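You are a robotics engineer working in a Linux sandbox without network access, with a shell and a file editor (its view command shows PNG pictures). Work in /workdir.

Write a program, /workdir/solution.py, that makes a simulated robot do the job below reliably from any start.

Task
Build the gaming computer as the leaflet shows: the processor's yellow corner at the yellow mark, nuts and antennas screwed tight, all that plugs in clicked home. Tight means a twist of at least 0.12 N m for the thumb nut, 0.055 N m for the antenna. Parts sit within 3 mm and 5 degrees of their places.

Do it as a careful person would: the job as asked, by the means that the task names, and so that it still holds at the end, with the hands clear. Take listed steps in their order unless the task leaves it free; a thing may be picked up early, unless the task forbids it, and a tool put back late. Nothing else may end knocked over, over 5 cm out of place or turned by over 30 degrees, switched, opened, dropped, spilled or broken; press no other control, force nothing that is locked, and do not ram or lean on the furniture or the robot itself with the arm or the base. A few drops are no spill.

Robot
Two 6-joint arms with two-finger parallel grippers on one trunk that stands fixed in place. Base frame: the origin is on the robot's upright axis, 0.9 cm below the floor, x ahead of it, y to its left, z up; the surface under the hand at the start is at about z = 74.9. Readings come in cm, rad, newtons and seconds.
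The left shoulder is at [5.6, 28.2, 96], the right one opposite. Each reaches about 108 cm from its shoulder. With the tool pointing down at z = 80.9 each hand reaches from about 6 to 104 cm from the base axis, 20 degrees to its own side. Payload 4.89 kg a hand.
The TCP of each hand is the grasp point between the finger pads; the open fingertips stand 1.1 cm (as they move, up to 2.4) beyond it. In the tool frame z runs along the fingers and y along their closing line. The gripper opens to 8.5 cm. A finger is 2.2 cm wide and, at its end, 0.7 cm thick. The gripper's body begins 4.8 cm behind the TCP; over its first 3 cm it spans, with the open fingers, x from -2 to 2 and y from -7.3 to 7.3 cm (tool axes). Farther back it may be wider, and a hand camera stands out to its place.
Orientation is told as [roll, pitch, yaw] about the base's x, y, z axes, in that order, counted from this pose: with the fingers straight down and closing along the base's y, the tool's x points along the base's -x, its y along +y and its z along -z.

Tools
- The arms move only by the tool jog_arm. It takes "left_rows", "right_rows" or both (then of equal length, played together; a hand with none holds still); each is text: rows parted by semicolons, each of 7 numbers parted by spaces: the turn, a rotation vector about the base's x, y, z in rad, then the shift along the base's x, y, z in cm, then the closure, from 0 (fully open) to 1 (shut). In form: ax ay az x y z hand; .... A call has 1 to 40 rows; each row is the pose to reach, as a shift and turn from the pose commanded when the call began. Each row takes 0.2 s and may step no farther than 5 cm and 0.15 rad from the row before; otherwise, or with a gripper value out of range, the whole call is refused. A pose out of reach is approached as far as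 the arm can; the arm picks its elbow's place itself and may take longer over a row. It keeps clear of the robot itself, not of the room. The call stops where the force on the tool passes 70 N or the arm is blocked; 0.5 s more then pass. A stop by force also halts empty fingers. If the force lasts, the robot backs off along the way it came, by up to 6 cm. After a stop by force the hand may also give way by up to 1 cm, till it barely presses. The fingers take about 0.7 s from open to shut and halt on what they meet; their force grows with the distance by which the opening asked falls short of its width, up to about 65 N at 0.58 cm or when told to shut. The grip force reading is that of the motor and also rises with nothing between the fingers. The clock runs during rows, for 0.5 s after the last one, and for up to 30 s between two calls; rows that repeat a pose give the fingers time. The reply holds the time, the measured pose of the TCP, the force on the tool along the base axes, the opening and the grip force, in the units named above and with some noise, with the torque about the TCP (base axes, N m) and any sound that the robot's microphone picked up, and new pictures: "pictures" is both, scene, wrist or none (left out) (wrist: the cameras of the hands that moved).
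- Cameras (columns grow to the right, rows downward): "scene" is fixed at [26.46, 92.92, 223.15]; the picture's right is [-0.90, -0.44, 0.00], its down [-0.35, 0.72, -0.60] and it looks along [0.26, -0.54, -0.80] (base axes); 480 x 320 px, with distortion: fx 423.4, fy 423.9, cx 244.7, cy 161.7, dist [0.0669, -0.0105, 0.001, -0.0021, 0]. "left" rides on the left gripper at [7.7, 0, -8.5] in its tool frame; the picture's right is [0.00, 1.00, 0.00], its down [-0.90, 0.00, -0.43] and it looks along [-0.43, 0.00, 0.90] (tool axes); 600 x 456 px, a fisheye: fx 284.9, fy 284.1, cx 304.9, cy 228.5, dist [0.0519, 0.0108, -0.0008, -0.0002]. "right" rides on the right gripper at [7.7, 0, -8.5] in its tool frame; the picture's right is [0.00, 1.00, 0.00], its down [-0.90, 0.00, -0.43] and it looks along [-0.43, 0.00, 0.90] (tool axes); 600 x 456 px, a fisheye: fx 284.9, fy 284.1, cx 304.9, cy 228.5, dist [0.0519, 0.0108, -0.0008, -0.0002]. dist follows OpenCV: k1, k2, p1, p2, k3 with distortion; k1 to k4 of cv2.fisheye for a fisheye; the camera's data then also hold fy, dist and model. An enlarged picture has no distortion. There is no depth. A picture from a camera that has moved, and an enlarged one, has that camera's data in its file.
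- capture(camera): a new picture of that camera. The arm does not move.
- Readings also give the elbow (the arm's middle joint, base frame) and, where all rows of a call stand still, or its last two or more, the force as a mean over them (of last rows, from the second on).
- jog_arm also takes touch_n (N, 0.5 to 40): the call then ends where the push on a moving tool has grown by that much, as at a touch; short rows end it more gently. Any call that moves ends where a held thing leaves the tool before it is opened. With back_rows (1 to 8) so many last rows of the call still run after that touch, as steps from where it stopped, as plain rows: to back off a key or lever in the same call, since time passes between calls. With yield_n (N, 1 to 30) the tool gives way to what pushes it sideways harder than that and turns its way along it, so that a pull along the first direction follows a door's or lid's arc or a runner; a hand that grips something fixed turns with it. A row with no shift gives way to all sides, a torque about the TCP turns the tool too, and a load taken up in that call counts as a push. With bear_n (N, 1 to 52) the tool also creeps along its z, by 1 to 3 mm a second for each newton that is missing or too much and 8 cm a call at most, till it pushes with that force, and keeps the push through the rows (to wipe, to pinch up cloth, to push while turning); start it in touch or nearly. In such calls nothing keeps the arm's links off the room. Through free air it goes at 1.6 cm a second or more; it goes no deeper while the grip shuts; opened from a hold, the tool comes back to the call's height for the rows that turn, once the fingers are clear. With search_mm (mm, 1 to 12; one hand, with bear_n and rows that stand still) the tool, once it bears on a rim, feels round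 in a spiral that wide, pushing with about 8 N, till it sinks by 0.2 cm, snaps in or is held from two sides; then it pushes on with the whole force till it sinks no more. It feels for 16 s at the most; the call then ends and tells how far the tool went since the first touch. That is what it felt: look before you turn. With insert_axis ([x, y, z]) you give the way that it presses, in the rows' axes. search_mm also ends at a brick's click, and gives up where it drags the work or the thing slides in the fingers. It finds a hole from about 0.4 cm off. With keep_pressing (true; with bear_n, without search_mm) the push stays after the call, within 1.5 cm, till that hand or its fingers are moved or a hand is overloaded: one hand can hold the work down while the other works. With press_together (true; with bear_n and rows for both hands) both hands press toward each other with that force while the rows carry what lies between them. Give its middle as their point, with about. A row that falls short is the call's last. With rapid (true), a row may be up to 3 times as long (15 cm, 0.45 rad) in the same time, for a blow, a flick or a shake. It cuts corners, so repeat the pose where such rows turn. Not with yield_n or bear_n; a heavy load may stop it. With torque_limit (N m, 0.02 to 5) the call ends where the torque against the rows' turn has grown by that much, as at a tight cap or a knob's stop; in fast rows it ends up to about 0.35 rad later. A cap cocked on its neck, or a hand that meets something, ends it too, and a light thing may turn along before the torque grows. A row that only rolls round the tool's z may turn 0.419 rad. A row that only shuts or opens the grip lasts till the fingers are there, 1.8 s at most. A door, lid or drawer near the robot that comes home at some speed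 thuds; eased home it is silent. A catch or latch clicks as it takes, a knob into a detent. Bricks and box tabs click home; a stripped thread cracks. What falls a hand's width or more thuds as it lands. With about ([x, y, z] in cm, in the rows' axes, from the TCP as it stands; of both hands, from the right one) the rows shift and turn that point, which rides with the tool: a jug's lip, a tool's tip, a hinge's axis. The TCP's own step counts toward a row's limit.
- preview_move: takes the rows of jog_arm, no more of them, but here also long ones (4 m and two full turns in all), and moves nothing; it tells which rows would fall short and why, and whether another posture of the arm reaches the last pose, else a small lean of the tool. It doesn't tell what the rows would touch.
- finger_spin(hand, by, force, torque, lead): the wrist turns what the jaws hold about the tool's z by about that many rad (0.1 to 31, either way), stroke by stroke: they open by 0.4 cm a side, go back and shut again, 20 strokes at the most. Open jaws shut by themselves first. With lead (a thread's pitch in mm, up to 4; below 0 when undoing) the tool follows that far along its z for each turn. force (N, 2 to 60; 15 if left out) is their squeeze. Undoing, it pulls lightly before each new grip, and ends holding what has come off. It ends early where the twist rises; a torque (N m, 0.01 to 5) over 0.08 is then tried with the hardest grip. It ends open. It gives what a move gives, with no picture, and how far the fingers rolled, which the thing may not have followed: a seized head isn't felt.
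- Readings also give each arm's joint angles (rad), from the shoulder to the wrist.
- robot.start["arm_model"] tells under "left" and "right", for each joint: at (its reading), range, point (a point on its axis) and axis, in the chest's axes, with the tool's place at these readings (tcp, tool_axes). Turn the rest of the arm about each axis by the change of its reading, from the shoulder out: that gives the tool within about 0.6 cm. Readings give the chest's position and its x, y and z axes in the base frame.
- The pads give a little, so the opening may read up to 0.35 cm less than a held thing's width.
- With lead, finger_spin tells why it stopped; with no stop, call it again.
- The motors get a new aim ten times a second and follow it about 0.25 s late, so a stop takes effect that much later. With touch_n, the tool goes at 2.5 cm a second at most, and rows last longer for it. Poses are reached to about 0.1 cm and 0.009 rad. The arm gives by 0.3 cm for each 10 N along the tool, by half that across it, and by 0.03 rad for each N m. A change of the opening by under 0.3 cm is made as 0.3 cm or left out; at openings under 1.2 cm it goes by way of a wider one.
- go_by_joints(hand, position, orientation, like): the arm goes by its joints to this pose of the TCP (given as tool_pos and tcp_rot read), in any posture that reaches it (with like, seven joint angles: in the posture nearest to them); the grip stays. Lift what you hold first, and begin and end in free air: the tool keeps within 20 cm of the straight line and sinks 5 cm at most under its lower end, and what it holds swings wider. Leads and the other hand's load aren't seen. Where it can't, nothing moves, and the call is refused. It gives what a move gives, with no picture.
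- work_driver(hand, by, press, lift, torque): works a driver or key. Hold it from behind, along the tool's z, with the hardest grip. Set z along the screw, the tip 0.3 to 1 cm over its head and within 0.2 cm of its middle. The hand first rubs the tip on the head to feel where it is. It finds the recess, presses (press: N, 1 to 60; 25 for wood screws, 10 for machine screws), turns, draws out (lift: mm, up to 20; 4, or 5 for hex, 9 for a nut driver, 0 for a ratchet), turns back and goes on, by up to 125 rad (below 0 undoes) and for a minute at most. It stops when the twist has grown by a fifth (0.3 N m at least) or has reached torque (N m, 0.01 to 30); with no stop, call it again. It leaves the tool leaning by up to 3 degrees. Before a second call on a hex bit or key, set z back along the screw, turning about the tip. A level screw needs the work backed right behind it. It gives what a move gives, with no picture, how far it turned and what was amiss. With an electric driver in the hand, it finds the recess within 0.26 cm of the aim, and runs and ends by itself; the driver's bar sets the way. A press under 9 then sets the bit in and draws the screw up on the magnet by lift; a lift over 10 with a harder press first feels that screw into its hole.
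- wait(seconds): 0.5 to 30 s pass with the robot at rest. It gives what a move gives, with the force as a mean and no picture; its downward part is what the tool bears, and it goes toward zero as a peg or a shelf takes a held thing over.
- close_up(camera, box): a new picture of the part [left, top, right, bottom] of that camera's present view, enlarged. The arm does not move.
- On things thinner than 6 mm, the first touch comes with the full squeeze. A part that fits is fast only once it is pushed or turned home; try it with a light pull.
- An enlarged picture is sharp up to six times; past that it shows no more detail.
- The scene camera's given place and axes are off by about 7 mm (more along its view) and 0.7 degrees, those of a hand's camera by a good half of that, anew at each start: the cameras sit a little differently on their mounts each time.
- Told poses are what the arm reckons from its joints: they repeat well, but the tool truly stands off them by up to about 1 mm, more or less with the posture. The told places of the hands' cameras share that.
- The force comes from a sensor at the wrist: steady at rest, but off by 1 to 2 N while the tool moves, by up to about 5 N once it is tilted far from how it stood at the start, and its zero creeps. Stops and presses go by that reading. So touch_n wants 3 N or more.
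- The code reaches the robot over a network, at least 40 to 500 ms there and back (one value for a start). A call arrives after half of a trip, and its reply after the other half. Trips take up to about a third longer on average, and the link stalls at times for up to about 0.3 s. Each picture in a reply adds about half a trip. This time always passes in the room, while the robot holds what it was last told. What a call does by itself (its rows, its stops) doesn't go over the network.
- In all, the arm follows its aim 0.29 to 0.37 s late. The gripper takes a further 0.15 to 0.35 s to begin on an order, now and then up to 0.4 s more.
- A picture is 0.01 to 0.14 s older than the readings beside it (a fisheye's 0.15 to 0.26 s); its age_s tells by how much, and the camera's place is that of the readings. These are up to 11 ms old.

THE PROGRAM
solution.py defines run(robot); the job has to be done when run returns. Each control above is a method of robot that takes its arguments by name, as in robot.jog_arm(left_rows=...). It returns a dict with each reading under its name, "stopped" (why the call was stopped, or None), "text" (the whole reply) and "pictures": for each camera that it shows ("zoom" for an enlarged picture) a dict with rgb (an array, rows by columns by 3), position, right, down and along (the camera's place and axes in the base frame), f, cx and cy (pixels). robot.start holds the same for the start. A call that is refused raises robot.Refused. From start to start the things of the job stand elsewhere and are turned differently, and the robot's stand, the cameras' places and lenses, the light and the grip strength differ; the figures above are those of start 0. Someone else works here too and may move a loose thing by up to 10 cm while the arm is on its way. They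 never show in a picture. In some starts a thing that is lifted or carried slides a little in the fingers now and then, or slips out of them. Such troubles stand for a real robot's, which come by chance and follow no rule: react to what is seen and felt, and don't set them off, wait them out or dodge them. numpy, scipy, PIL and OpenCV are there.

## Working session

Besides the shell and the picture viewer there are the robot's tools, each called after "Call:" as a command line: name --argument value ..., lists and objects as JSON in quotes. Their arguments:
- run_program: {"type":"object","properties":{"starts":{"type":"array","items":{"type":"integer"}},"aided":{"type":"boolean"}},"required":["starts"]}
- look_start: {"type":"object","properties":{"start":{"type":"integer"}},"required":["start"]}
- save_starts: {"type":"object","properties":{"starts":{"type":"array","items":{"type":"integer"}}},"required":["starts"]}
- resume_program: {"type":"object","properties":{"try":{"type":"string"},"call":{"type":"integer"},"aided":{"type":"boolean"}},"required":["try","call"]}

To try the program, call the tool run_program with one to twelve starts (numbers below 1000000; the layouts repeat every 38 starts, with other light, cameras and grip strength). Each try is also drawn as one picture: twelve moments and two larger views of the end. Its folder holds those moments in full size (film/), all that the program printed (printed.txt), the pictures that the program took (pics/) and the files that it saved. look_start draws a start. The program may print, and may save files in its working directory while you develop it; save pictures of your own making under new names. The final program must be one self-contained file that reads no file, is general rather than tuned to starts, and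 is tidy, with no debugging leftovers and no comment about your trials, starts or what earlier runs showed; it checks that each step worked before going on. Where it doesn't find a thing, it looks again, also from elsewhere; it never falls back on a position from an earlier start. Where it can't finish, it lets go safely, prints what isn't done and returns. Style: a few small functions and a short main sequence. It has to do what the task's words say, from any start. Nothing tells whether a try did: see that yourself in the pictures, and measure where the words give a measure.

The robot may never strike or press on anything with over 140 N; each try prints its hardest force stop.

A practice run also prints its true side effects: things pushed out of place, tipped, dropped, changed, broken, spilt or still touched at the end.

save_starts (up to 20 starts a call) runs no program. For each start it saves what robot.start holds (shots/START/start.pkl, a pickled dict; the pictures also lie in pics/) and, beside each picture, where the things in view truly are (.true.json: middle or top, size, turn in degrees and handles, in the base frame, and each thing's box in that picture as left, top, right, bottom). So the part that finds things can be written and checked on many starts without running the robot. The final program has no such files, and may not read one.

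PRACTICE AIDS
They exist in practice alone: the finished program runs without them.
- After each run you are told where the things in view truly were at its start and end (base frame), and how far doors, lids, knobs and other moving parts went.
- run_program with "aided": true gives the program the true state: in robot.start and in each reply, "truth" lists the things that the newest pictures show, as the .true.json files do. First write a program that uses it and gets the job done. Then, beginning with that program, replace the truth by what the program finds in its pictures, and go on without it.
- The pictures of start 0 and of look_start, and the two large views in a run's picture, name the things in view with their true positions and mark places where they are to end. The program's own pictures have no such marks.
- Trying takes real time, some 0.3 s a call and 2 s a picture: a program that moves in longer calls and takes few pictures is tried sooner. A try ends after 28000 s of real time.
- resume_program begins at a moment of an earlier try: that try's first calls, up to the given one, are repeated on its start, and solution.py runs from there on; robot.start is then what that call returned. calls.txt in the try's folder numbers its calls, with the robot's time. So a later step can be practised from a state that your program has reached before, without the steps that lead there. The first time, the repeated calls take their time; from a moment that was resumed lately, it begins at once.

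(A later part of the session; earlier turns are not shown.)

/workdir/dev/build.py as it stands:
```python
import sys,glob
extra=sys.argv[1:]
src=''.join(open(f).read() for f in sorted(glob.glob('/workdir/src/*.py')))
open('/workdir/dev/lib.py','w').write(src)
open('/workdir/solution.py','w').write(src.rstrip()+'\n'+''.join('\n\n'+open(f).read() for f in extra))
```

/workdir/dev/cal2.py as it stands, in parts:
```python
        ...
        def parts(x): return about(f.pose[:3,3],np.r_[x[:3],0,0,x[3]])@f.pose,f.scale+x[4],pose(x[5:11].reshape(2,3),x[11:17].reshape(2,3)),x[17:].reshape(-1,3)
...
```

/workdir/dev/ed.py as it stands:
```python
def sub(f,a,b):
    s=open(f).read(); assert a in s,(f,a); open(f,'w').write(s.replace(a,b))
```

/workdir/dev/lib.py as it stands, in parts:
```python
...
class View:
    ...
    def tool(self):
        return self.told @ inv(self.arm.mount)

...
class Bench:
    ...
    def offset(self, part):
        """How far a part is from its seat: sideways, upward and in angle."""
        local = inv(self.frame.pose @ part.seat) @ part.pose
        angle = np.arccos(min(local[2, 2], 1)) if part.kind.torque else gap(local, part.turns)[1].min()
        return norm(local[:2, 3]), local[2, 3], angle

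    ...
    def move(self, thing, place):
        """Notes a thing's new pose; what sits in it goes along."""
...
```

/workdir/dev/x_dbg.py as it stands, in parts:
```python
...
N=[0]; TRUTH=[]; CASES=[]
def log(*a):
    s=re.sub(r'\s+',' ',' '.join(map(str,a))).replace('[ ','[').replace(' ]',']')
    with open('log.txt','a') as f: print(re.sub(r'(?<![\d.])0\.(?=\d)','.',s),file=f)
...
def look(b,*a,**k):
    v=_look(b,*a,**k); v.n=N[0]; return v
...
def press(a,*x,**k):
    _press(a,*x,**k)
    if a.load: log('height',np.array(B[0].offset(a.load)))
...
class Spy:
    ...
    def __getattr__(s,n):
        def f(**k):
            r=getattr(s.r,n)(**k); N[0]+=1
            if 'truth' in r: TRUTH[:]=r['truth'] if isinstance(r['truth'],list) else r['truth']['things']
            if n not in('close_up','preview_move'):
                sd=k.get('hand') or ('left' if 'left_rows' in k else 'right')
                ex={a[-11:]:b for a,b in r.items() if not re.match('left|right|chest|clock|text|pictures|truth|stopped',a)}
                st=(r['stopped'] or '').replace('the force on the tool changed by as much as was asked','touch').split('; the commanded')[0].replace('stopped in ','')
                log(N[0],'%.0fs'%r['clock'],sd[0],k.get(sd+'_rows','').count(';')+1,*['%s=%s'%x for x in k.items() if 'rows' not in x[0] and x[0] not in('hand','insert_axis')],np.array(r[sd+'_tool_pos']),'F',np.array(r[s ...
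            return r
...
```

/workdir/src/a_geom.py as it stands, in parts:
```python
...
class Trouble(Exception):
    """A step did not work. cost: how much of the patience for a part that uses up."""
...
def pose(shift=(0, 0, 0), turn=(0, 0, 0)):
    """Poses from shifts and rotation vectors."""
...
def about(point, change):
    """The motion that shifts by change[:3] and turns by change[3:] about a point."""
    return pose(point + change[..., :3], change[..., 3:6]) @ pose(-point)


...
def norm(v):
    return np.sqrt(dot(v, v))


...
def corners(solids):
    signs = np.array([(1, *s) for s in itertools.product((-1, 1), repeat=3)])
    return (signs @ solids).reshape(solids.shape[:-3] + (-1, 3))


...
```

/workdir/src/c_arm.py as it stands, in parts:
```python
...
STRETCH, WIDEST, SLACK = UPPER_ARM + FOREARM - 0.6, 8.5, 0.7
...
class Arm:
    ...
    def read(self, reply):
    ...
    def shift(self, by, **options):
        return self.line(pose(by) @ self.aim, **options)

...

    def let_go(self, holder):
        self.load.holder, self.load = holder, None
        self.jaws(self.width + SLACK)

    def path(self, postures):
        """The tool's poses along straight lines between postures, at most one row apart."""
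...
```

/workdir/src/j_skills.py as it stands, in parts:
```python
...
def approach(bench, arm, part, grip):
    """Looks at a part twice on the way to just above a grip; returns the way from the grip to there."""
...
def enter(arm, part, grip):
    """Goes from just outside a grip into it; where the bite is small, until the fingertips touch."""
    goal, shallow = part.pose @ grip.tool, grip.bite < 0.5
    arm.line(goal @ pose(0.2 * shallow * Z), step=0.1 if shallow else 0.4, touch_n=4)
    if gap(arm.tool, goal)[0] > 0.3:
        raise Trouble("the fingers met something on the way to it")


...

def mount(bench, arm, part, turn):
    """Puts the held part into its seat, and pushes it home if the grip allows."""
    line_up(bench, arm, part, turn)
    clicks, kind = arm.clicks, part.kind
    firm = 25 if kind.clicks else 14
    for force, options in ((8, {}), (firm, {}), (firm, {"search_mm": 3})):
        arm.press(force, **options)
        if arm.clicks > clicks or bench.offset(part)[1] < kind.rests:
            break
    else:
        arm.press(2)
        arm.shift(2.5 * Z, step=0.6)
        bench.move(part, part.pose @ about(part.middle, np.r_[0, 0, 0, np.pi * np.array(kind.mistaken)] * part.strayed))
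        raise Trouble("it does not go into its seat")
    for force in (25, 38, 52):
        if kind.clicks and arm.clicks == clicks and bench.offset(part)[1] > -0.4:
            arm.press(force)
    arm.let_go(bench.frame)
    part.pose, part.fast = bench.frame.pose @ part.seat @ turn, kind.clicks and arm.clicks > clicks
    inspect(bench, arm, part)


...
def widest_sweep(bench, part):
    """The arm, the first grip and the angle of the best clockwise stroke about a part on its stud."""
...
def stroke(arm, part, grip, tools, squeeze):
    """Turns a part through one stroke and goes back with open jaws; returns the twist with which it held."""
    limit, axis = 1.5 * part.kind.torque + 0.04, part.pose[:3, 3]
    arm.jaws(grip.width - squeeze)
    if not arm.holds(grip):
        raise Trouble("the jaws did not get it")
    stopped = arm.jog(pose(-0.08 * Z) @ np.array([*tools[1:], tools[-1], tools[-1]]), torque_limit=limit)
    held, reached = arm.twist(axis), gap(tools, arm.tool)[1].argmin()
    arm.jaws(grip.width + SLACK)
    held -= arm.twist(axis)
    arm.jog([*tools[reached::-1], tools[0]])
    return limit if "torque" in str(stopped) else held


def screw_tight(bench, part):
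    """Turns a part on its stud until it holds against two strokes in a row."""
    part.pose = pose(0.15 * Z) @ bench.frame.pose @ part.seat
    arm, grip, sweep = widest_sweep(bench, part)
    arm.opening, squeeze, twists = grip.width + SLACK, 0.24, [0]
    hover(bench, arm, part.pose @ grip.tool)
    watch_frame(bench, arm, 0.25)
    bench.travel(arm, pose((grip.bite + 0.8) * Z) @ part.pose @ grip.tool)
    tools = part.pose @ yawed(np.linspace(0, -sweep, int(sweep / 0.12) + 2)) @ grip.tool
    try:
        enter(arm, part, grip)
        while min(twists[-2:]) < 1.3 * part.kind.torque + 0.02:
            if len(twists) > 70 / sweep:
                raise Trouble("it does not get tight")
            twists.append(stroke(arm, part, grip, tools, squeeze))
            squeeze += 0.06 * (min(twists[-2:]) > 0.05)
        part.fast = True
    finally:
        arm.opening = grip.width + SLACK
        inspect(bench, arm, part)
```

```bash
cd /workdir; cat > /tmp/e.py <<'E'
import sys; sys.path.insert(0,'/workdir/dev')
from ed import sub
sub('src/j_skills.py','''    clicks, kind = arm.clicks, part.kind
    firm = 25 if kind.clicks else 14
    for force, options in ((8, {}), (firm, {}), (firm, {"search_mm": 3})):
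        arm.press(force, **options)
        if arm.clicks > clicks or bench.offset(part)[1] < kind.rests:
            break
    else:
        arm.press(2)
        arm.shift(2.5 * Z, step=0.6)
        bench.move(part, part.pose @ about(part.middle, np.r_[0, 0, 0, np.pi * np.array(kind.mistaken)] * part.strayed))
        raise Trouble("it does not go into its seat")
    for force in (25, 38, 52):
        if kind.clicks and arm.clicks == clicks and bench.offset(part)[1] > -0.4:
            arm.press(force)
    arm.let_go(bench.frame)
''','''    clicks, kind = arm.clicks, part.kind
    went_in = push_in(bench, arm, part)
    arm.ease_off()
    if not went_in:
        arm.shift(2.5 * Z, step=0.6)
        half_turn = np.r_[0, 0, 0, kind.mistaken] * np.pi
        bench.move(part, part.pose @ about(part.middle, half_turn * part.strayed))
        raise Trouble("it does not go into its seat")
    arm.let_go(bench.frame)
''')
sub('src/j_skills.py','''def mount(bench, arm, part, turn):
    """Puts the held part into its seat, and pushes it home if the grip allows."""''','''def push_in(bench, arm, part):
    """Pushes the held part into its seat, and home if the grip bears that; tells whether it went in."""
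    clicks, firm = arm.clicks, 25 if part.kind.clicks else 14
    for force, options in ((8, {}), (firm, {}), (firm, {"search_mm": 3})):
        arm.press(force, **options)
        if arm.clicks > clicks or bench.offset(part)[1] < part.kind.rests:
            break
    else:
        return False
    for harder in (25, 38, 52):
        if part.kind.clicks and arm.clicks == clicks and force < harder < 1.3 * arm.squeeze:
            if bench.offset(part)[1] > -0.15:
                arm.press(harder)
    return True


def mount(bench, arm, part, turn):
    """Puts the held part into its seat."""''')
sub('src/j_skills.py','''    arm.press(2)
    part.fast = arm.clicks''','''    arm.ease_off()
    part.fast = arm.clicks''')
sub('src/c_arm.py','''    def let_go(self''','''    def ease_off(self):
        """Ends a press, which has led the commanded pose far beyond the true one."""
        self.press(1.5)

    def let_go(self''')
sub('src/j_skills.py','limit, axis = 1.5 * part.kind.torque + 0.04, part.pose[:3, 3]','limit, axis = 1.6 * part.kind.torque + 0.07, part.pose[:3, 3]')
sub('src/j_skills.py','grip.width + SLACK, 0.24, [0]','grip.width + SLACK, 0.33, [0]')
sub('src/j_skills.py','''            if len(twists) > 70 / sweep:''','''            if len(twists) * sweep > 90:''')
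sub('src/j_skills.py','''            squeeze += 0.06 * (min(twists[-2:]) > 0.05)''','''            slips = twists[-1] < enough and (max(twists) > 0.05 or len(twists) * sweep > 60)
            squeeze += 0.08 * slips''')
sub('src/j_skills.py','while min(twists[-2:]) < 1.3 * part.kind.torque + 0.02:','while min(twists[-2:]) < enough:')
sub('src/j_skills.py','''    arm.opening, squeeze, twists = grip.width + SLACK, 0.33, [0]''','''    arm.opening, squeeze, twists, enough = grip.width + SLACK, 0.33, [0], 1.3 * part.kind.torque + 0.03''')
sub('dev/x_dbg.py','''            r=getattr(s.r,n)(**k); N[0]+=1
''','''            r=getattr(s.r,n)(**k); N[0]+=1
            if r.get('clock',0)>CAP: raise RuntimeError('clock cap')
''')
sub('dev/x_dbg.py','N=[0];','CAP=2900; N=[0];')
E
python /tmp/e.py
cat > dev/x_crack.py <<'E'
@wrap
def _screw_tight(old,b,p):
    old(b,p)
    if p.name!='second thumb nut': return
    for p in b.parts[3:1:-1]:
        a,g,sw=widest_sweep(b,p)
        if g.tool[2,2]<-.999:
            yaw=lambda:min([t for t in TRUTH if 'nut' in t['name']] or [dict(centre=X,yaw=None)],key=lambda t:norm(p.centre-t['centre']))['yaw']
            approach(b,a,p,g); enter(a,p,g); out=[yaw()]
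            for t in (.12,.2,.3,.5,1.1):
                r=a.read(b.robot.finger_spin(hand=a.side,by=1.5,lead=.7,torque=t,force=20)); a.aim=a.tool
                b.look(a,corners(p.solids)); out+=[t,r.get('fingers rolled'),yaw(),r.get('heard') or '',';']
                if r.get('heard'): break
            log('CRACKTEST',*out); a.shift(5*Z); break
E
python dev/build.py dev/x_dbg.py dev/x_crack.py; python -c "import solution"; cat dev/sim.py
```

```text
# planner dry run on true layouts
from layout import *
import time
C=pickle.load(open('dev/cards.pk','rb'))
def bench_of(s):
    k,frame,trays,parts,arms=layout(s); b=Bench.__new__(Bench); b.arms,b.frame,b.trays,b.parts=arms,frame,[*trays.values()],parts
    b.things=[frame,*b.trays,*parts]
    if s in C: parts[11].pose=C[s]['card']; b.things.append(Thing('l',LEAFLET,1.01,C[s]['leaflet']))
    return b
def dry(b,p):
    out=''
    for _ in range(12):
        try: m=next_move(b,p)
        except Trouble: return out+'**FAIL'
        a=m.arm; out+=a.side[0].upper()
        for x in b.arms: x.grip=None
        if m.skill is mount: return out+'%d%s'%(round(np.degrees(np.arccos(min(1,-m.grip.tool[2,2])))),'r'*bool(not p.kind.torque and m.goal[0][0,0]<.9))
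        if m.skill is set_down: p.pose,p.holder=m.goal[0],None; out+='d%.0f'%m.cost
        if m.skill is push: out+='p%.0f/%.0f'%(np.degrees(rotvec(m.goal[1]@inv(p.pose))[2]),norm(m.goal[0][-1,:3,3]-m.goal[0][1,:3,3])); p.pose,p.holder=m.goal[1],None
        if m.skill is hand_over: p.holder=b.other(a); p.holder.grip,p.pose=m.goal; out+='h%.0f'%m.cost
    return out+'**LOOP'
if __name__=='__main__':
  only=os.environ.get('ONLY')
  for s in map(int,sys.argv[1:]):
    b=bench_of(s); out=[]
    for i,p in enumerate(b.parts):
        if not only or i==int(only):
            t0=time.time(); o=dry(b,p); p.pose=b.frame.pose@p.seat
            if p.kind.torque:
                try: a,g,sw=widest_sweep(b,p); o+='/%s%d:%d'%(a.side[0],round(np.degrees(np.arccos(min(1,-g.tool[2,2])))),round(np.degrees(sw)))
                except Trouble: o+='**NOTURN'
            if time.time()-t0>8: o+='(%.0fs)'%(time.time()-t0)
            out.append(p.name.split()[-1][:2]+':'+o)
        p.pose,p.holder=b.frame.pose@p.seat,b.frame
    print(s,*out,flush=True)
```

```bash
cd /workdir; cp dev/lib.py /tmp/lib19.py; OMP_NUM_THREADS=1 nohup python dev/sim.py $(seq 0 25) > /tmp/sim.txt 2>&1 &
sleep 1
```

```text
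(no output)
```

Call:
run_program --starts '[0,5,18,14,21,22,23,24,17,2,9,13]' --aided true

```text
start 0: the program ran to its end; ended at 1336 s after 528 calls; force stops 0; side effects: none; picture: runs/019_start0/film.png
truly, at the start (base frame, cm): computer frame middle [77.7, 2.2, 77.2], turned -90.0 degrees; processor middle [71.6, 38.6, 76.4], turned -93.0 degrees; cooler middle [75.4, 27.0, 77.0], turned -92.0 degrees; thumb nut middle [77.4, 40.4, 77.5], turned -93.0 degrees; cooler fan middle [88.0, 29.7, 76.1], turned -92.0 degrees; antenna middle [90.3, 39.9, 79.6], turned -93.0 degrees; thumb nut middle [77.2, 35.9, 77.5], turned -93.0 degrees; cooler fan middle [87.7, 22.9, 76.1], turned -92.0 degrees; antenna middle [90.2, 35.4, 79.6], turned -93.0 degrees; small heat sink middle [83.8, 37.8, 76.1], turned -93.0 degrees; memory stick middle [76.6, -19.7, 77.3], turned -88.0 degrees; memory stick middle [76.7, -23.6, 77.3], turned -88.0 degrees; power module middle [71.0, -35.4, 77.0], turned -88.0 degrees; sound card middle [74.8, -35.3, 77.8], turned -88.0 degrees; graphics card middle [95.2, -20.1, 78.5], turned -104.0 degrees; purple drive middle [78.8, -34.7, 80.3], turned -88.0 degrees
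truly, at the end (base frame, cm): computer frame middle [77.8, 2.3, 77.2], turned -91.0 degrees; processor middle [81.4, 10.0, 77.4], turned -91.0 degrees; cooler middle [81.3, 10.0, 79.4], turned -90.0 degrees; thumb nut middle [81.4, 5.0, 80.4], turned 63.0 degrees; cooler fan middle [78.6, 10.0, 81.6], turned -91.0 degrees; antenna middle [90.3, 40.0, 79.6], turned -92.0 degrees; thumb nut middle [81.5, 15.0, 80.4], turned 5.0 degrees; cooler fan middle [84.1, 10.0, 81.6], turned -90.0 degrees; antenna middle [90.1, 35.5, 79.6], turned -92.0 degrees; small heat sink middle [72.9, 10.8, 77.9], turned -91.0 degrees; memory stick middle [80.4, 1.5, 78.9], turned -91.0 degrees; memory stick middle [80.3, -1.3, 78.9], turned -91.0 degrees; power module middle [72.0, 0.1, 78.6], turned -90.0 degrees; sound card middle [69.2, -0.2, 79.4], turned -90.0 degrees; graphics card middle [63.6, 0.0, 76.1], turned -99.0 degrees; purple drive middle [78.8, -34.7, 80.3], turned -88.0 degrees
Trying the sound card again: it has slid in the fingers
Trying the graphics card again: it has slid in the fingers
Trying the graphics card again: the graphics card is not where it was
Trying the graphics card again: the graphics card is not where it was
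Trying the graphics card again: the graphics card is not where it was
Trying the graphics card again: the graphics card is not where it was
Trying the graphics card again: the graphics card is not where it was
Trying the graphics card again: the graphics card is not where it was
Trying the graphics card again: it has slid in the fingers
Trying the graphics card again: it has slid in the fingers
Trying the graphics card again: the graphics card is not where it was
Trying the graphics card again: it has slid in the fingers
Trying the graphics card again: the graphics card is not where it was
Trying the graphics card again: the graphics card is not where it was
Stopped: the graphics card could not be mounted. Not done: graphics card, purple drive, orange drive, teal drive, flash key, first antenna, second antenna

start 5: the program ran to its end; ended at 1169 s after 547 calls; force stops 0; side effects: none; picture: runs/019_start5/film.png
truly, at the start (base frame, cm): computer frame middle [81.8, 3.2, 75.3], turned 177.0 degrees; processor middle [71.9, 46.4, 74.5], turned -93.0 degrees; cooler middle [75.5, 34.7, 75.2], turned -93.0 degrees; thumb nut middle [77.7, 48.0, 75.6], turned -93.0 degrees; cooler fan middle [88.1, 37.2, 74.2], turned -93.0 degrees; antenna middle [90.6, 47.3, 77.8], turned -93.0 degrees; thumb nut middle [77.5, 43.5, 75.6], turned -93.0 degrees; cooler fan middle [87.7, 30.5, 74.2], turned -93.0 degrees; antenna middle [90.4, 42.8, 77.8], turned -93.0 degrees; small heat sink middle [84.1, 45.4, 74.2], turned -93.0 degrees; memory stick middle [80.0, -15.8, 75.4], turned -89.0 degrees; memory stick middle [80.1, -19.8, 75.4], turned -89.0 degrees; power module middle [74.4, -31.6, 75.2], turned -89.0 degrees; sound card middle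 [78.2, -31.5, 76.0], turned -89.0 degrees; graphics card middle [93.8, -22.6, 76.9], turned -89.0 degrees; purple drive middle [82.2, -30.9, 78.4], turned -89.0 degrees
truly, at the end (base frame, cm): computer frame middle [81.4, 3.1, 75.3], turned 176.0 degrees; processor middle [88.9, -1.0, 75.6], turned 176.0 degrees; cooler middle [89.0, -0.9, 77.5], turned 176.0 degrees; thumb nut middle [83.9, -0.7, 78.6], turned 86.0 degrees; cooler fan middle [89.2, 1.8, 79.7], turned 176.0 degrees; antenna middle [90.6, 47.3, 77.8], turned -93.0 degrees; thumb nut middle [93.9, -1.4, 78.6], turned 46.0 degrees; cooler fan middle [88.8, -3.7, 79.7], turned 176.0 degrees; antenna middle [90.4, 42.8, 77.8], turned -93.0 degrees; small heat sink middle [90.2, 7.5, 76.0], turned 176.0 degrees; memory stick middle [80.4, 0.6, 77.0], turned 176.0 degrees; memory stick middle [77.7, 0.8, 77.0], turned 176.0 degrees; power module middle [79.7, 9.0, 76.7], turned 175.0 degrees; sound card middle [79.5, 12.0, 77.5], turned 175.0 degrees; graphics card middle [71.9, 5.9, 78.7], turned -136.0 degrees; purple drive middle [82.1, -30.9, 78.4], turned -89.0 degrees
Trying the graphics card again: it has slid in the fingers
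Trying the graphics card again: the graphics card is not where it was
Trying the graphics card again: the graphics card is not where it was
Trying the graphics card again: the graphics card is not where it was
Trying the graphics card again: the graphics card is not where it was
Trying the graphics card again: it has slid in the fingers
Trying the graphics card again: the frame is not where it was
Trying the graphics card again: the graphics card is not where it was
Trying the graphics card again: the graphics card is not where it was
Trying the graphics card again: the graphics card is not where it was
Trying the graphics card again: the graphics card is not where it was
Trying the graphics card again: it has slid in the fingers
Trying the graphics card again: the graphics card is not where it was
Stopped: the graphics card could not be mounted. Not done: graphics card, purple drive, orange drive, teal drive, flash key, first antenna, second antenna

start 18: the program ran to its end; ended at 1020 s after 455 calls; force stops 0; side effects: none; picture: runs/019_start18/film.png
truly, at the start (base frame, cm): computer frame middle [84.1, 1.2, 76.1], turned -141.0 degrees; processor middle [75.0, 39.7, 75.2], turned -88.0 degrees; cooler middle [79.9, 28.1, 75.9], turned -88.0 degrees; thumb nut middle [80.8, 42.0, 76.4], turned -88.0 degrees; cooler fan middle [92.6, 32.0, 74.9], turned -88.0 degrees; antenna middle [94.2, 42.6, 78.6], turned -88.0 degrees; thumb nut middle [81.0, 37.4, 76.4], turned -88.0 degrees; cooler fan middle [92.9, 25.0, 74.9], turned -88.0 degrees; antenna middle [94.4, 38.0, 78.6], turned -88.0 degrees; small heat sink middle [87.6, 40.0, 74.9], turned -88.0 degrees; memory stick middle [82.5, -23.2, 76.2], turned -88.0 degrees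; memory stick middle [82.7, -27.3, 76.2], turned -88.0 degrees; power module middle [77.0, -39.5, 75.9], turned -88.0 degrees; sound card middle [80.9, -39.4, 76.8], turned -88.0 degrees; graphics card middle [96.9, -30.0, 77.7], turned -88.0 degrees; purple drive middle [85.0, -38.7, 79.3], turned -88.0 degrees
truly, at the end (base frame, cm): computer frame middle [85.0, 1.6, 76.1], turned -143.0 degrees; processor middle [93.5, 3.5, 76.3], turned -143.0 degrees; cooler middle [93.5, 3.5, 78.4], turned -143.0 degrees; thumb nut middle [89.5, 0.4, 79.4], turned 116.0 degrees; cooler fan middle [91.8, 5.8, 80.6], turned -143.0 degrees; antenna middle [94.2, 42.6, 78.6], turned -88.0 degrees; thumb nut middle [97.7, 6.6, 79.4], turned -44.0 degrees; cooler fan middle [95.2, 1.3, 80.6], turned -143.0 degrees; antenna middle [94.4, 38.0, 78.6], turned -88.0 degrees; small heat sink middle [88.8, 11.0, 76.8], turned -143.0 degrees; memory stick middle [79.7, 5.1, 77.2], turned -100.0 degrees; memory stick middle [82.7, -27.3, 76.2], turned -88.0 degrees; power module middle [77.0, -39.5, 75.9], turned -88.0 degrees; sound card middle [80.9, -39.4, 76.8], turned -88.0 degrees; graphics card middle [96.9, -30.0, 77.7], turned -88.0 degrees; purple drive middle [85.0, -38.7, 79.3], turned -88.0 degrees
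Trying the first memory stick again: it has slid in the fingers
Trying the first memory stick again: the first memory stick is not where it was
Trying the first memory stick again: the first memory stick is not where it was
Trying the first memory stick again: the right arm was stopped on its way: it fell short
Trying the first memory stick again: it has slid in the fingers
Trying the first memory stick again: the first memory stick is not where it was
Trying the first memory stick again: the first memory stick is not where it was
Trying the first memory stick again: the first memory stick is not where it was
Trying the first memory stick again: the first memory stick is not where it was
Trying the first memory stick again: the first memory stick is not where it was
Trying the first memory stick again: it has slid in the fingers
Trying the first memory stick again: it has slid in the fingers
Trying the first memory stick again: it has slid in the fingers
Stopped: the first memory stick could not be mounted. Not done: first memory stick, second memory stick, power module, sound card, graphics card, purple drive, orange drive, teal drive, flash key, first antenna, second antenna

start 14: the program ran to its end; ended at 2678 s after 1354 calls; force stops 0; side effects: none; picture: runs/019_start14/film.png
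truly, at the start (base frame, cm): computer frame middle [78.6, 25.3, 75.6], turned 0.0 degrees; processor middle [63.1, 61.2, 74.8], turned -82.0 degrees; cooler middle [68.5, 51.2, 75.5], turned -82.0 degrees; thumb nut middle [68.2, 63.7, 75.9], turned -82.0 degrees; cooler fan middle [79.6, 55.7, 74.5], turned -82.0 degrees; antenna middle [80.1, 65.4, 77.9], turned -82.0 degrees; thumb nut middle [68.8, 59.6, 75.9], turned -82.0 degrees; cooler fan middle [80.4, 49.5, 74.5], turned -82.0 degrees; antenna middle [80.7, 61.2, 77.9], turned -82.0 degrees; small heat sink middle [74.4, 62.5, 74.5], turned -82.0 degrees; memory stick middle [81.3, -1.4, 75.7], turned -77.0 degrees; memory stick middle [82.1, -5.0, 75.7], turned -77.0 degrees; power module middle [79.1, -16.8, 75.5], turned -77.0 degrees; sound card middle [82.5, -16.1, 76.2], turned -77.0 degrees; graphics card middle [101.4, -0.4, 74.6], turned 106.0 degrees; purple drive middle [86.0, -14.8, 78.5], turned -77.0 degrees
truly, at the end (base frame, cm): computer frame middle [80.0, 26.3, 75.6], turned -2.0 degrees; processor middle [72.9, 29.8, 75.8], turned -2.0 degrees; cooler middle [72.7, 29.7, 77.7], turned -2.0 degrees; thumb nut middle [77.5, 29.7, 78.6], turned -2.0 degrees; cooler fan middle [72.7, 27.2, 79.7], turned -2.0 degrees; antenna middle [80.1, 65.4, 77.9], turned -82.0 degrees; thumb nut middle [68.2, 29.9, 78.6], turned -28.0 degrees; cooler fan middle [72.8, 32.3, 79.7], turned -2.0 degrees; antenna middle [80.7, 61.2, 77.9], turned -82.0 degrees; small heat sink middle [72.0, 21.9, 76.3], turned -2.0 degrees; memory stick middle [81.3, -1.4, 75.7], turned -77.0 degrees; memory stick middle [82.1, -5.0, 75.7], turned -77.0 degrees; power module middle [79.1, -16.8, 75.5], turned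 -77.0 degrees; sound card middle [82.5, -16.1, 76.2], turned -77.0 degrees; graphics card middle [101.4, -0.4, 74.6], turned 106.0 degrees; purple drive middle [86.0, -14.8, 78.5], turned -77.0 degrees
Trying the second thumb nut again: it slipped out of the fingers
Stopped: the heat sink could not be mounted. Not done: heat sink, first memory stick, second memory stick, power module, sound card, graphics card, purple drive, orange drive, teal drive, flash key, first antenna, second antenna

start 21: the program ran to its end; ended at 2208 s after 849 calls; force stops 0; side effects: none; picture: runs/019_start21/film.png
truly, at the start (base frame, cm): computer frame middle [89.0, -7.7, 76.7], turned 71.0 degrees; processor middle [81.1, 32.4, 75.9], turned -101.0 degrees; cooler middle [83.0, 21.2, 76.5], turned -101.0 degrees; thumb nut middle [86.7, 33.2, 77.0], turned -101.0 degrees; cooler fan middle [94.9, 21.9, 75.6], turned -101.0 degrees; antenna middle [98.5, 30.8, 79.0], turned -101.0 degrees; thumb nut middle [85.9, 29.1, 77.0], turned -101.0 degrees; cooler fan middle [93.7, 15.8, 75.6], turned -101.0 degrees; antenna middle [97.7, 26.8, 79.0], turned -101.0 degrees; small heat sink middle [92.3, 30.0, 75.6], turned -101.0 degrees; memory stick middle [75.3, -30.6, 76.8], turned -98.0 degrees; memory stick middle [74.8, -34.3, 76.8], turned -98.0 degrees; power module middle [67.8, -44.2, 76.5], turned -98.0 degrees; sound card middle [71.2, -44.7, 77.3], turned -98.0 degrees; graphics card middle [97.2, -37.9, 75.7], turned 96.0 degrees; purple drive middle [75.0, -44.7, 79.6], turned -98.0 degrees
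truly, at the end (base frame, cm): computer frame middle [88.8, -7.7, 76.7], turned 71.0 degrees; processor middle [83.3, -13.4, 76.9], turned 71.0 degrees; cooler middle [83.4, -13.5, 78.7], turned -109.0 degrees; thumb nut middle [84.8, -9.1, 79.7], turned -36.0 degrees; cooler fan middle [85.8, -14.3, 80.8], turned -109.0 degrees; antenna middle [98.5, 30.8, 79.0], turned -101.0 degrees; thumb nut middle [81.8, -17.8, 79.7], turned -23.0 degrees; cooler fan middle [81.0, -12.6, 80.8], turned -19.0 degrees; antenna middle [97.7, 26.8, 79.0], turned -101.0 degrees; small heat sink middle [90.6, -16.7, 77.3], turned 70.0 degrees; memory stick middle [86.8, -6.2, 78.2], turned 71.0 degrees; memory stick middle [87.7, -3.8, 78.2], turned 71.0 degrees; power module middle [94.6, -7.6, 78.0], turned 71.0 degrees; sound card middle [97.2, -8.1, 78.7], turned -110.0 degrees; graphics card middle [94.1, -17.7, 79.6], turned 71.0 degrees; purple drive middle [93.6, 2.0, 80.9], turned 71.0 degrees
Trying the graphics card again: the graphics card is not where it was
Trying the teal drive again: it has slid in the fingers
Trying the flash key again: the flash key is not where it was
Trying the flash key again: the flash key is not where it was
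Trying the flash key again: the flash key is not where it was
Trying the flash key again: the flash key is not where it was
Trying the flash key again: the flash key is not where it was
Trying the flash key again: the flash key is not where it was
Trying the flash key again: the flash key is not where it was
Trying the flash key again: the flash key is not where it was
Trying the flash key again: the flash key is not where it was
Trying the flash key again: the flash key is not where it was
Trying the flash key again: the flash key is not where it was
Stopped: the flash key could not be mounted. Not done: flash key, first antenna, second antenna

start 22: the program ran to its end; ended at 1024 s after 410 calls; force stops 0; side effects: none; picture: runs/019_start22/film.png
truly, at the start (base frame, cm): computer frame middle [76.6, 8.9, 77.0], turned -70.0 degrees; processor middle [63.3, 44.8, 76.1], turned -76.0 degrees; cooler middle [70.0, 35.0, 76.8], turned -76.0 degrees; thumb nut middle [68.3, 48.0, 77.2], turned -76.0 degrees; cooler fan middle [80.9, 41.0, 75.8], turned -76.0 degrees; antenna middle [80.4, 51.0, 79.3], turned -76.0 degrees; thumb nut middle [69.3, 43.8, 77.2], turned -76.0 degrees; cooler fan middle [82.5, 34.7, 75.8], turned -76.0 degrees; antenna middle [81.4, 46.8, 79.3], turned -76.0 degrees; small heat sink middle [74.8, 47.4, 75.8], turned -76.0 degrees; memory stick middle [81.2, -15.7, 77.0], turned -64.0 degrees; memory stick middle [82.8, -19.2, 77.0], turned -64.0 degrees; power module middle [82.6, -31.8, 76.8], turned -64.0 degrees; sound card middle [85.8, -30.2, 77.6], turned -64.0 degrees; graphics card middle [104.8, -11.7, 75.9], turned -49.0 degrees; purple drive middle [89.1, -28.1, 79.9], turned -64.0 degrees
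truly, at the end (base frame, cm): computer frame middle [76.6, 8.9, 77.0], turned -70.0 degrees; processor middle [77.2, 17.1, 77.2], turned -70.0 degrees; cooler middle [77.1, 17.2, 79.1], turned -70.0 degrees; thumb nut middle [78.9, 12.6, 80.1], turned -168.0 degrees; cooler fan middle [74.6, 16.3, 81.2], turned -70.0 degrees; antenna middle [80.4, 51.0, 79.3], turned -76.0 degrees; thumb nut middle [75.6, 21.7, 80.1], turned 149.0 degrees; cooler fan middle [79.6, 18.1, 81.2], turned -70.0 degrees; antenna middle [81.4, 46.8, 79.3], turned -76.0 degrees; small heat sink middle [69.2, 14.9, 77.6], turned -70.0 degrees; memory stick middle [63.3, 5.1, 75.1], turned 11.0 degrees; memory stick middle [82.8, -19.2, 77.0], turned -64.0 degrees; power module middle [82.6, -31.8, 76.8], turned -64.0 degrees; sound card middle [85.8, -30.2, 77.6], turned -64.0 degrees; graphics card middle [104.8, -11.7, 75.9], turned -49.0 degrees; purple drive middle [89.1, -28.1, 79.9], turned -64.0 degrees
Trying the cooler again: it slipped out of the fingers
Trying the first memory stick again: it has slid in the fingers
Trying the first memory stick again: the first memory stick is not where it was
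Trying the first memory stick again: it has slid in the fingers
Trying the first memory stick again: it has slid in the fingers
Trying the first memory stick again: the first memory stick is not where it was
Trying the first memory stick again: the first memory stick is not where it was
Trying the first memory stick again: the first memory stick is not where it was
Trying the first memory stick again: it has slid in the fingers
Trying the first memory stick again: it has slid in the fingers
Trying the first memory stick again: the first memory stick is not where it was
Trying the first memory stick again: it has slid in the fingers
Trying the first memory stick again: the first memory stick is not where it was
Trying the first memory stick again: the first memory stick is not where it was
Stopped: the first memory stick could not be mounted. Not done: first memory stick, second memory stick, power module, sound card, graphics card, purple drive, orange drive, teal drive, flash key, first antenna, second antenna

start 23: the program ran to its end; ended at 1741 s after 525 calls; force stops 0; side effects: pc2 memory2 on the floor; picture: runs/019_start23/film.png
truly, at the start (base frame, cm): computer frame middle [78.5, 2.5, 77.2], turned 90.0 degrees; processor middle [67.1, 41.9, 76.3], turned -87.0 degrees; cooler middle [71.7, 31.0, 77.0], turned -87.0 degrees; thumb nut middle [72.6, 44.1, 77.5], turned -87.0 degrees; cooler fan middle [83.6, 34.7, 76.1], turned -87.0 degrees; antenna middle [85.1, 44.6, 79.5], turned -87.0 degrees; thumb nut middle [72.8, 39.8, 77.5], turned -87.0 degrees; cooler fan middle [83.9, 28.2, 76.1], turned -87.0 degrees; antenna middle [85.3, 40.3, 79.5], turned -87.0 degrees; small heat sink middle [79.0, 42.2, 76.1], turned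 -87.0 degrees; memory stick middle [82.2, -20.1, 77.3], turned -79.0 degrees; memory stick middle [82.9, -23.9, 77.3], turned -79.0 degrees; power module middle [79.4, -36.1, 77.0], turned -79.0 degrees; sound card middle [83.0, -35.4, 77.8], turned -79.0 degrees; graphics card middle [103.0, -17.9, 76.1], turned 113.0 degrees; purple drive middle [86.7, -34.1, 80.2], turned -79.0 degrees
truly, at the end (base frame, cm): computer frame middle [78.4, 2.6, 77.2], turned 90.0 degrees; processor middle [74.9, -4.8, 77.4], turned 90.0 degrees; cooler middle [75.0, -4.9, 79.3], turned 90.0 degrees; thumb nut middle [74.9, -0.1, 80.3], turned 66.0 degrees; cooler fan middle [77.6, -5.0, 81.4], turned 90.0 degrees; antenna middle [85.1, 44.6, 79.5], turned -87.0 degrees; thumb nut middle [74.8, -9.7, 80.3], turned 53.0 degrees; cooler fan middle [72.3, -4.9, 81.4], turned 90.0 degrees; antenna middle [85.3, 40.3, 79.5], turned -87.0 degrees; small heat sink middle [83.2, -5.6, 77.8], turned 90.0 degrees; memory stick middle [75.9, 3.4, 78.8], turned 90.0 degrees; memory stick middle [16.6, 80.4, 1.3], turned 179.0 degrees; power module middle [79.4, -36.1, 77.0], turned -79.0 degrees; sound card middle [83.0, -35.4, 77.8], turned -79.0 degrees; graphics card middle [103.0, -17.9, 76.1], turned 113.0 degrees; purple drive middle [86.7, -34.1, 80.2], turned -79.0 degrees
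Trying the second memory stick again: the second memory stick is not where it was
Trying the second memory stick again: the second memory stick is not where it was
Trying the second memory stick again: the frame is not where it was
Trying the second memory stick again: the frame is not where it was
Trying the second memory stick again: the frame is not where it was
Trying the second memory stick again: the frame is not where it was
Trying the second memory stick again: the frame is not where it was
Trying the second memory stick again: the frame is not where it was
Trying the second memory stick again: it slipped out of the fingers
Trying the second memory stick again: it is nowhere to be seen
Stopped: the second memory stick could not be mounted. Not done: second memory stick, power module, sound card, graphics card, purple drive, orange drive, teal drive, flash key, first antenna, second antenna

start 24: the program ran to its end; ended at 2761 s after 724 calls; force stops 3, the hardest at 85 N; side effects: pc2 memory2 on the floor; picture: runs/019_start24/film.png
truly, at the start (base frame, cm): computer frame middle [81.2, -8.6, 75.5], turned 76.0 degrees; processor middle [79.6, 32.2, 74.6], turned -105.0 degrees; cooler middle [80.8, 19.8, 75.4], turned -105.0 degrees; thumb nut middle [85.8, 32.6, 75.8], turned -105.0 degrees; cooler fan middle [93.9, 19.8, 74.3], turned -105.0 degrees; antenna middle [98.5, 29.2, 78.0], turned -105.0 degrees; thumb nut middle [84.6, 28.2, 75.8], turned -105.0 degrees; cooler fan middle [92.1, 13.2, 74.3], turned -105.0 degrees; antenna middle [97.3, 24.8, 78.0], turned -105.0 degrees; small heat sink middle [91.6, 28.8, 74.3], turned -105.0 degrees; memory stick middle [72.0, -29.1, 75.6], turned -102.0 degrees; memory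 stick middle [71.2, -33.1, 75.6], turned -102.0 degrees; power module middle [62.9, -43.4, 75.4], turned -102.0 degrees; sound card middle [66.6, -44.2, 76.2], turned -102.0 degrees; graphics card middle [88.5, -49.3, 75.0], turned -102.0 degrees; purple drive middle [70.7, -44.5, 78.6], turned -102.0 degrees
truly, at the end (base frame, cm): computer frame middle [81.8, -8.9, 75.5], turned 66.0 degrees; processor middle [75.3, -14.6, 75.7], turned 66.0 degrees; cooler middle [75.3, -14.7, 77.7], turned 66.0 degrees; thumb nut middle [77.3, -10.0, 78.8], turned -179.0 degrees; cooler fan middle [77.8, -15.8, 80.0], turned -114.0 degrees; antenna middle [98.5, 29.2, 78.0], turned -105.0 degrees; thumb nut middle [73.2, -19.2, 78.8], turned -2.0 degrees; cooler fan middle [72.8, -13.5, 80.0], turned 156.0 degrees; antenna middle [97.3, 24.8, 78.0], turned -105.0 degrees; small heat sink middle [82.9, -18.8, 76.2], turned 66.0 degrees; memory stick middle [79.7, -7.1, 77.2], turned 66.0 degrees; memory stick middle [31.8, -11.0, -0.5], turned 140.0 degrees; power module middle [62.8, -43.5, 75.4], turned -102.0 degrees; sound card middle [66.6, -44.3, 76.2], turned -102.0 degrees; graphics card middle [88.6, -49.4, 75.0], turned -102.0 degrees; purple drive middle [70.6, -44.6, 78.6], turned -102.0 degrees
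gain: it has slid in the fingers
Trying the first thumb nut again: it slipped out of the fingers
Trying the first thumb nut again: the first thumb nut is not where it was
Trying the first thumb nut again: no way to take it to its seat was found
Trying the first thumb nut again: no way to take it to its seat was found
Trying the first thumb nut again: no way to take it to its seat was found
Trying the first thumb nut again: no way to take it to its seat was found
Trying the first thumb nut again: no way to take it to its seat was found
Trying the first fan again: the first fan is not where it was
Trying the second memory stick again: it has slid in the fingers
Trying the second memory stick again: the second memory stick is not where it was
Trying the second memory stick again: the right arm was stopped on its way: stopped in row 27 (right hand): the arm was blocked (hand on something outside); the commanded pose is now the measured one
Trying the second memory stick again: the right arm was stopped on its way: it fell short
Trying the second memory stick again: the right arm was stopped on its way: it fell short
Trying the second memory stick again: the right arm was stopped on its way: it fell short
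Trying the second memory stick again: the right arm was stopped on its way: it fell short
Trying the second memory stick again: the right arm was stopped on its way: it fell short
Trying the second memory stick again: the right arm was stopped on its way: it fell short
Trying the second memory stick again: the right arm was stopped on its way: it fell short
Trying the second memory stick again: the right arm was stopped on its way: stopped in row 16 (right hand): the force on the tool passed its limit at 79 N (the readings are from after the stop); the commanded pose is now the measured one
Trying the second memory stick again: the right arm was stopped on its way: stopped in row 4 (right hand): the force on the tool passed its limit at 81 N (the readings are from after the stop); the commanded pose is now the measured one
Trying the second memory stick again: the right arm was stopped on its way: stopped in row 3 (right hand): the force on the tool passed its limit at 85 N (the readings are from after the stop); the commanded pose is now the measured one
Stopped: the second memory stick could not be mounted. Not done: second memory stick, power module, sound card, graphics card, purple drive, orange drive, teal drive, flash key, first antenna, second antenna

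start 17: the program ran to its end; ended at 2718 s after 835 calls; force stops 0; side effects: none; picture: runs/019_start17/film.png
truly, at the start (base frame, cm): computer frame middle [81.6, 6.9, 75.4], turned -158.0 degrees; processor middle [64.3, 39.9, 74.6], turned -77.0 degrees; cooler middle [70.7, 30.3, 75.3], turned -77.0 degrees; thumb nut middle [69.2, 42.9, 75.7], turned -77.0 degrees; cooler fan middle [81.4, 35.9, 74.3], turned -77.0 degrees; antenna middle [81.1, 45.7, 77.7], turned -77.0 degrees; thumb nut middle [70.2, 38.8, 75.7], turned -77.0 degrees; cooler fan middle [82.9, 29.7, 74.3], turned -77.0 degrees; antenna middle [82.0, 41.5, 77.7], turned -77.0 degrees; small heat sink middle [75.6, 42.3, 74.3], turned -77.0 degrees; memory stick middle [83.5, -21.2, 75.5], turned -73.0 degrees; memory stick middle [84.7, -24.8, 75.5], turned -73.0 degrees; power module middle [82.6, -37.0, 75.3], turned -73.0 degrees; sound card middle [86.0, -35.9, 76.0], turned -73.0 degrees; graphics card middle [108.5, -27.9, 74.4], turned 84.0 degrees; purple drive middle [89.4, -34.4, 78.3], turned -73.0 degrees
truly, at the end (base frame, cm): computer frame middle [83.7, 8.5, 75.4], turned 158.0 degrees; processor middle [89.3, 2.7, 75.6], turned 158.0 degrees; cooler middle [89.4, 2.7, 77.5], turned 158.0 degrees; thumb nut middle [84.9, 4.4, 78.5], turned 98.0 degrees; cooler fan middle [90.4, 5.1, 79.6], turned 159.0 degrees; antenna middle [69.8, 48.2, 77.7], turned -59.0 degrees; thumb nut middle [93.7, 1.0, 78.5], turned 80.0 degrees; cooler fan middle [88.5, 0.4, 79.6], turned -22.0 degrees; antenna middle [72.0, 44.6, 77.7], turned -59.0 degrees; small heat sink middle [61.4, 41.5, 74.3], turned -88.0 degrees; memory stick middle [83.5,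 -21.2, 75.5], turned -73.0 degrees; memory stick middle [84.7, -24.8, 75.5], turned -73.0 degrees; power module middle [82.6, -37.0, 75.3], turned -73.0 degrees; sound card middle [86.0, -35.9, 76.0], turned -73.0 degrees; graphics card middle [108.5, -27.9, 74.4], turned 84.0 degrees; purple drive middle [89.4, -34.4, 78.3], turned -73.0 degrees
Trying the first fan again: the first fan is not where it was
Trying the first fan again: the frame is not where it was
Trying the second fan again: it has slid in the fingers
Trying the second fan again: it has slid in the fingers
Stopped: the heat sink could not be mounted. Not done: heat sink, first memory stick, second memory stick, power module, sound card, graphics card, purple drive, orange drive, teal drive, flash key, first antenna, second antenna

start 2: the program ran to its end; ended at 1625 s after 675 calls; force stops 0; side effects: none; picture: runs/019_start2/film.png
truly, at the start (base frame, cm): computer frame middle [78.0, -15.2, 75.8], turned 63.0 degrees; processor middle [74.3, 23.6, 75.0], turned -96.0 degrees; cooler middle [77.1, 12.6, 75.7], turned -96.0 degrees; thumb nut middle [79.8, 24.9, 76.1], turned -96.0 degrees; cooler fan middle [88.9, 14.3, 74.8], turned -96.0 degrees; antenna middle [91.8, 23.5, 78.1], turned -96.0 degrees; thumb nut middle [79.4, 20.7, 76.1], turned -96.0 degrees; cooler fan middle [88.2, 8.1, 74.8], turned -96.0 degrees; antenna middle [91.3, 19.4, 78.1], turned -96.0 degrees; small heat sink middle [85.6, 22.2, 74.8], turned -96.0 degrees; memory stick middle [75.5, -39.3, 75.9], turned -98.0 degrees; memory stick middle [75.0, -42.9, 75.9], turned -98.0 degrees; power module middle [68.1, -52.9, 75.7], turned -98.0 degrees; sound card middle [71.5, -53.4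, 76.4], turned -98.0 degrees; graphics card middle [87.1, -47.6, 77.3], turned -98.0 degrees; purple drive middle [75.2, -53.4, 78.7], turned -98.0 degrees
truly, at the end (base frame, cm): computer frame middle [76.6, -19.0, 75.8], turned 4.0 degrees; processor middle [69.2, -16.2, 76.0], turned 5.0 degrees; cooler middle [69.1, -16.3, 77.8], turned 4.0 degrees; thumb nut middle [73.8, -15.9, 78.8], turned -10.0 degrees; cooler fan middle [69.3, -18.8, 79.9], turned 4.0 degrees; antenna middle [63.0, -21.9, 81.1], turned 3.0 degrees; thumb nut middle [64.6, -16.6, 78.8], turned 73.0 degrees; cooler fan middle [68.9, -13.8, 79.9], turned 5.0 degrees; antenna middle [62.2, -12.2, 81.1], turned 1.0 degrees; small heat sink middle [69.1, -24.2, 76.4], turned 4.0 degrees; memory stick middle [77.2, -16.5, 77.4], turned 4.0 degrees; memory stick middle [79.8, -16.3, 77.4], turned 4.0 degrees; power module middle [79.1, -24.1, 77.1], turned 4.0 degrees; sound card middle [79.6, -26.8, 77.9], turned 4.0 degrees; graphics card middle [69.6, -27.7, 78.7], turned 4.0 degrees; purple drive middle [87.4, -19.4, 80.0], turned 4.0 degrees
Trying the first fan again: the frame is not where it was
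The computer is built.

start 9: the program ran to its end; ended at 1099 s after 472 calls; force stops 0; side effects: none; picture: runs/019_start9/film.png
truly, at the start (base frame, cm): computer frame middle [82.9, -2.4, 76.1], turned -3.0 degrees; processor middle [73.2, 38.4, 75.3], turned -92.0 degrees; cooler middle [77.1, 27.1, 76.0], turned -92.0 degrees; thumb nut middle [78.9, 40.2, 76.4], turned -92.0 degrees; cooler fan middle [89.3, 29.9, 75.0], turned -92.0 degrees; antenna middle [91.6, 39.8, 78.5], turned -92.0 degrees; thumb nut middle [78.8, 35.8, 76.4], turned -92.0 degrees; cooler fan middle [89.1, 23.3, 75.0], turned -92.0 degrees; antenna middle [91.5, 35.4, 78.5], turned -92.0 degrees; small heat sink middle [85.2, 37.9, 75.0], turned -92.0 degrees; memory stick middle [79.0, -19.3, 76.2], turned -88.0 degrees; memory stick middle [79.1, -23.2, 76.2], turned -88.0 degrees; power module middle [73.6, -34.8, 76.0], turned -88.0 degrees; sound card middle [77.3, -34.7, 76.8], turned -88.0 degrees; graphics card middle [97.8, -29.7, 77.4], turned -110.0 degrees; purple drive middle [81.2, -34.1, 79.1], turned -88.0 degrees
truly, at the end (base frame, cm): computer frame middle [83.5, -2.5, 76.1], turned -3.0 degrees; processor middle [76.2, 1.4, 76.3], turned -3.0 degrees; cooler middle [76.1, 1.3, 78.3], turned -3.0 degrees; thumb nut middle [81.0, 1.1, 79.3], turned -97.0 degrees; cooler fan middle [75.9, -1.3, 80.4], turned -3.0 degrees; antenna middle [91.6, 39.8, 78.5], turned -92.0 degrees; thumb nut middle [71.3, 1.7, 79.3], turned 166.0 degrees; cooler fan middle [76.2, 4.0, 80.4], turned -3.0 degrees; antenna middle [91.5, 35.5, 78.5], turned -92.0 degrees; small heat sink middle [75.0, -6.9, 76.8], turned -3.0 degrees; memory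 stick middle [84.5, 0.0, 77.7], turned -3.0 degrees; memory stick middle [72.7, 11.1, 75.8], turned -119.0 degrees; power module middle [73.6, -34.8, 76.0], turned -88.0 degrees; sound card middle [77.3, -34.7, 76.8], turned -88.0 degrees; graphics card middle [97.8, -29.7, 77.4], turned -110.0 degrees; purple drive middle [81.2, -34.1, 79.1], turned -88.0 degrees
Trying the first memory stick again: it has slid in the fingers
Trying the second memory stick again: the second memory stick is not where it was
Trying the second memory stick again: it has slid in the fingers
Trying the second memory stick again: it has slid in the fingers
Trying the second memory stick again: the second memory stick is not where it was
Trying the second memory stick again: it has slid in the fingers
Trying the second memory stick again: it has slid in the fingers
Trying the second memory stick again: the second memory stick is not where it was
Trying the second memory stick again: the second memory stick is not where it was
Trying the second memory stick again: the second memory stick is not where it was
Trying the second memory stick again: the second memory stick is not where it was
Trying the second memory stick again: the second memory stick is not where it was
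Trying the second memory stick again: it has slid in the fingers
Trying the second memory stick again: the second memory stick is not where it was
Stopped: the second memory stick could not be mounted. Not done: second memory stick, power module, sound card, graphics card, purple drive, orange drive, teal drive, flash key, first antenna, second antenna

start 13: the program ran to its end; ended at 1963 s after 768 calls; force stops 0; side effects: none; picture: runs/019_start13/film.png
truly, at the start (base frame, cm): computer frame middle [83.2, -11.9, 76.9], turned -82.0 degrees; processor middle [73.3, 30.7, 76.0], turned -97.0 degrees; cooler middle [76.1, 18.8, 76.7], turned -97.0 degrees; thumb nut middle [79.2, 32.0, 77.2], turned -97.0 degrees; cooler fan middle [88.8, 20.6, 75.7], turned -97.0 degrees; antenna middle [92.0, 30.4, 79.3], turned -97.0 degrees; thumb nut middle [78.7, 27.5, 77.2], turned -97.0 degrees; cooler fan middle [88.0, 13.9, 75.7], turned -97.0 degrees; antenna middle [91.5, 25.9, 79.3], turned -97.0 degrees; small heat sink middle [85.4, 29.0, 75.7], turned -97.0 degrees; memory stick middle [74.6, -34.9, 77.0], turned -89.0 degrees; memory stick middle [74.6, -38.9, 77.0], turned -89.0 degrees; power module middle [68.8, -50.6, 76.7], turned -89.0 degrees; sound card middle [72.6, -50.5, 77.5], turned -89.0 degrees; graphics card middle [100.5, -45.3, 75.8], turned -98.0 degrees; purple drive middle [76.5, -50.0, 79.9], turned -89.0 degrees
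truly, at the end (base frame, cm): computer frame middle [83.1, -11.9, 76.9], turned -82.0 degrees; processor middle [85.5, -3.7, 77.1], turned -82.0 degrees; cooler middle [85.4, -3.6, 79.0], turned -82.0 degrees; thumb nut middle [86.2, -8.6, 80.1], turned 19.0 degrees; cooler fan middle [82.7, -4.0, 81.2], turned -82.0 degrees; antenna middle [79.0, 2.6, 82.5], turned 143.0 degrees; thumb nut middle [84.8, 1.2, 80.1], turned -120.0 degrees; cooler fan middle [88.1, -3.2, 81.2], turned -82.0 degrees; antenna middle [89.3, 4.1, 82.5], turned -173.0 degrees; small heat sink middle [77.0, -4.2, 77.5], turned -82.0 degrees; memory stick middle [85.7, -12.3, 78.5], turned -82.0 degrees; memory stick middle [86.1, -15.0, 78.5], turned -82.0 degrees; power module middle [77.7, -14.8, 78.3], turned -82.0 degrees; sound card middle [74.9, -15.7, 79.0], turned -82.0 degrees; graphics card middle [73.2, -5.0, 80.0], turned -82.0 degrees; purple drive middle [83.3, -23.5, 81.3], turned -82.0 degrees
The computer is built.
```

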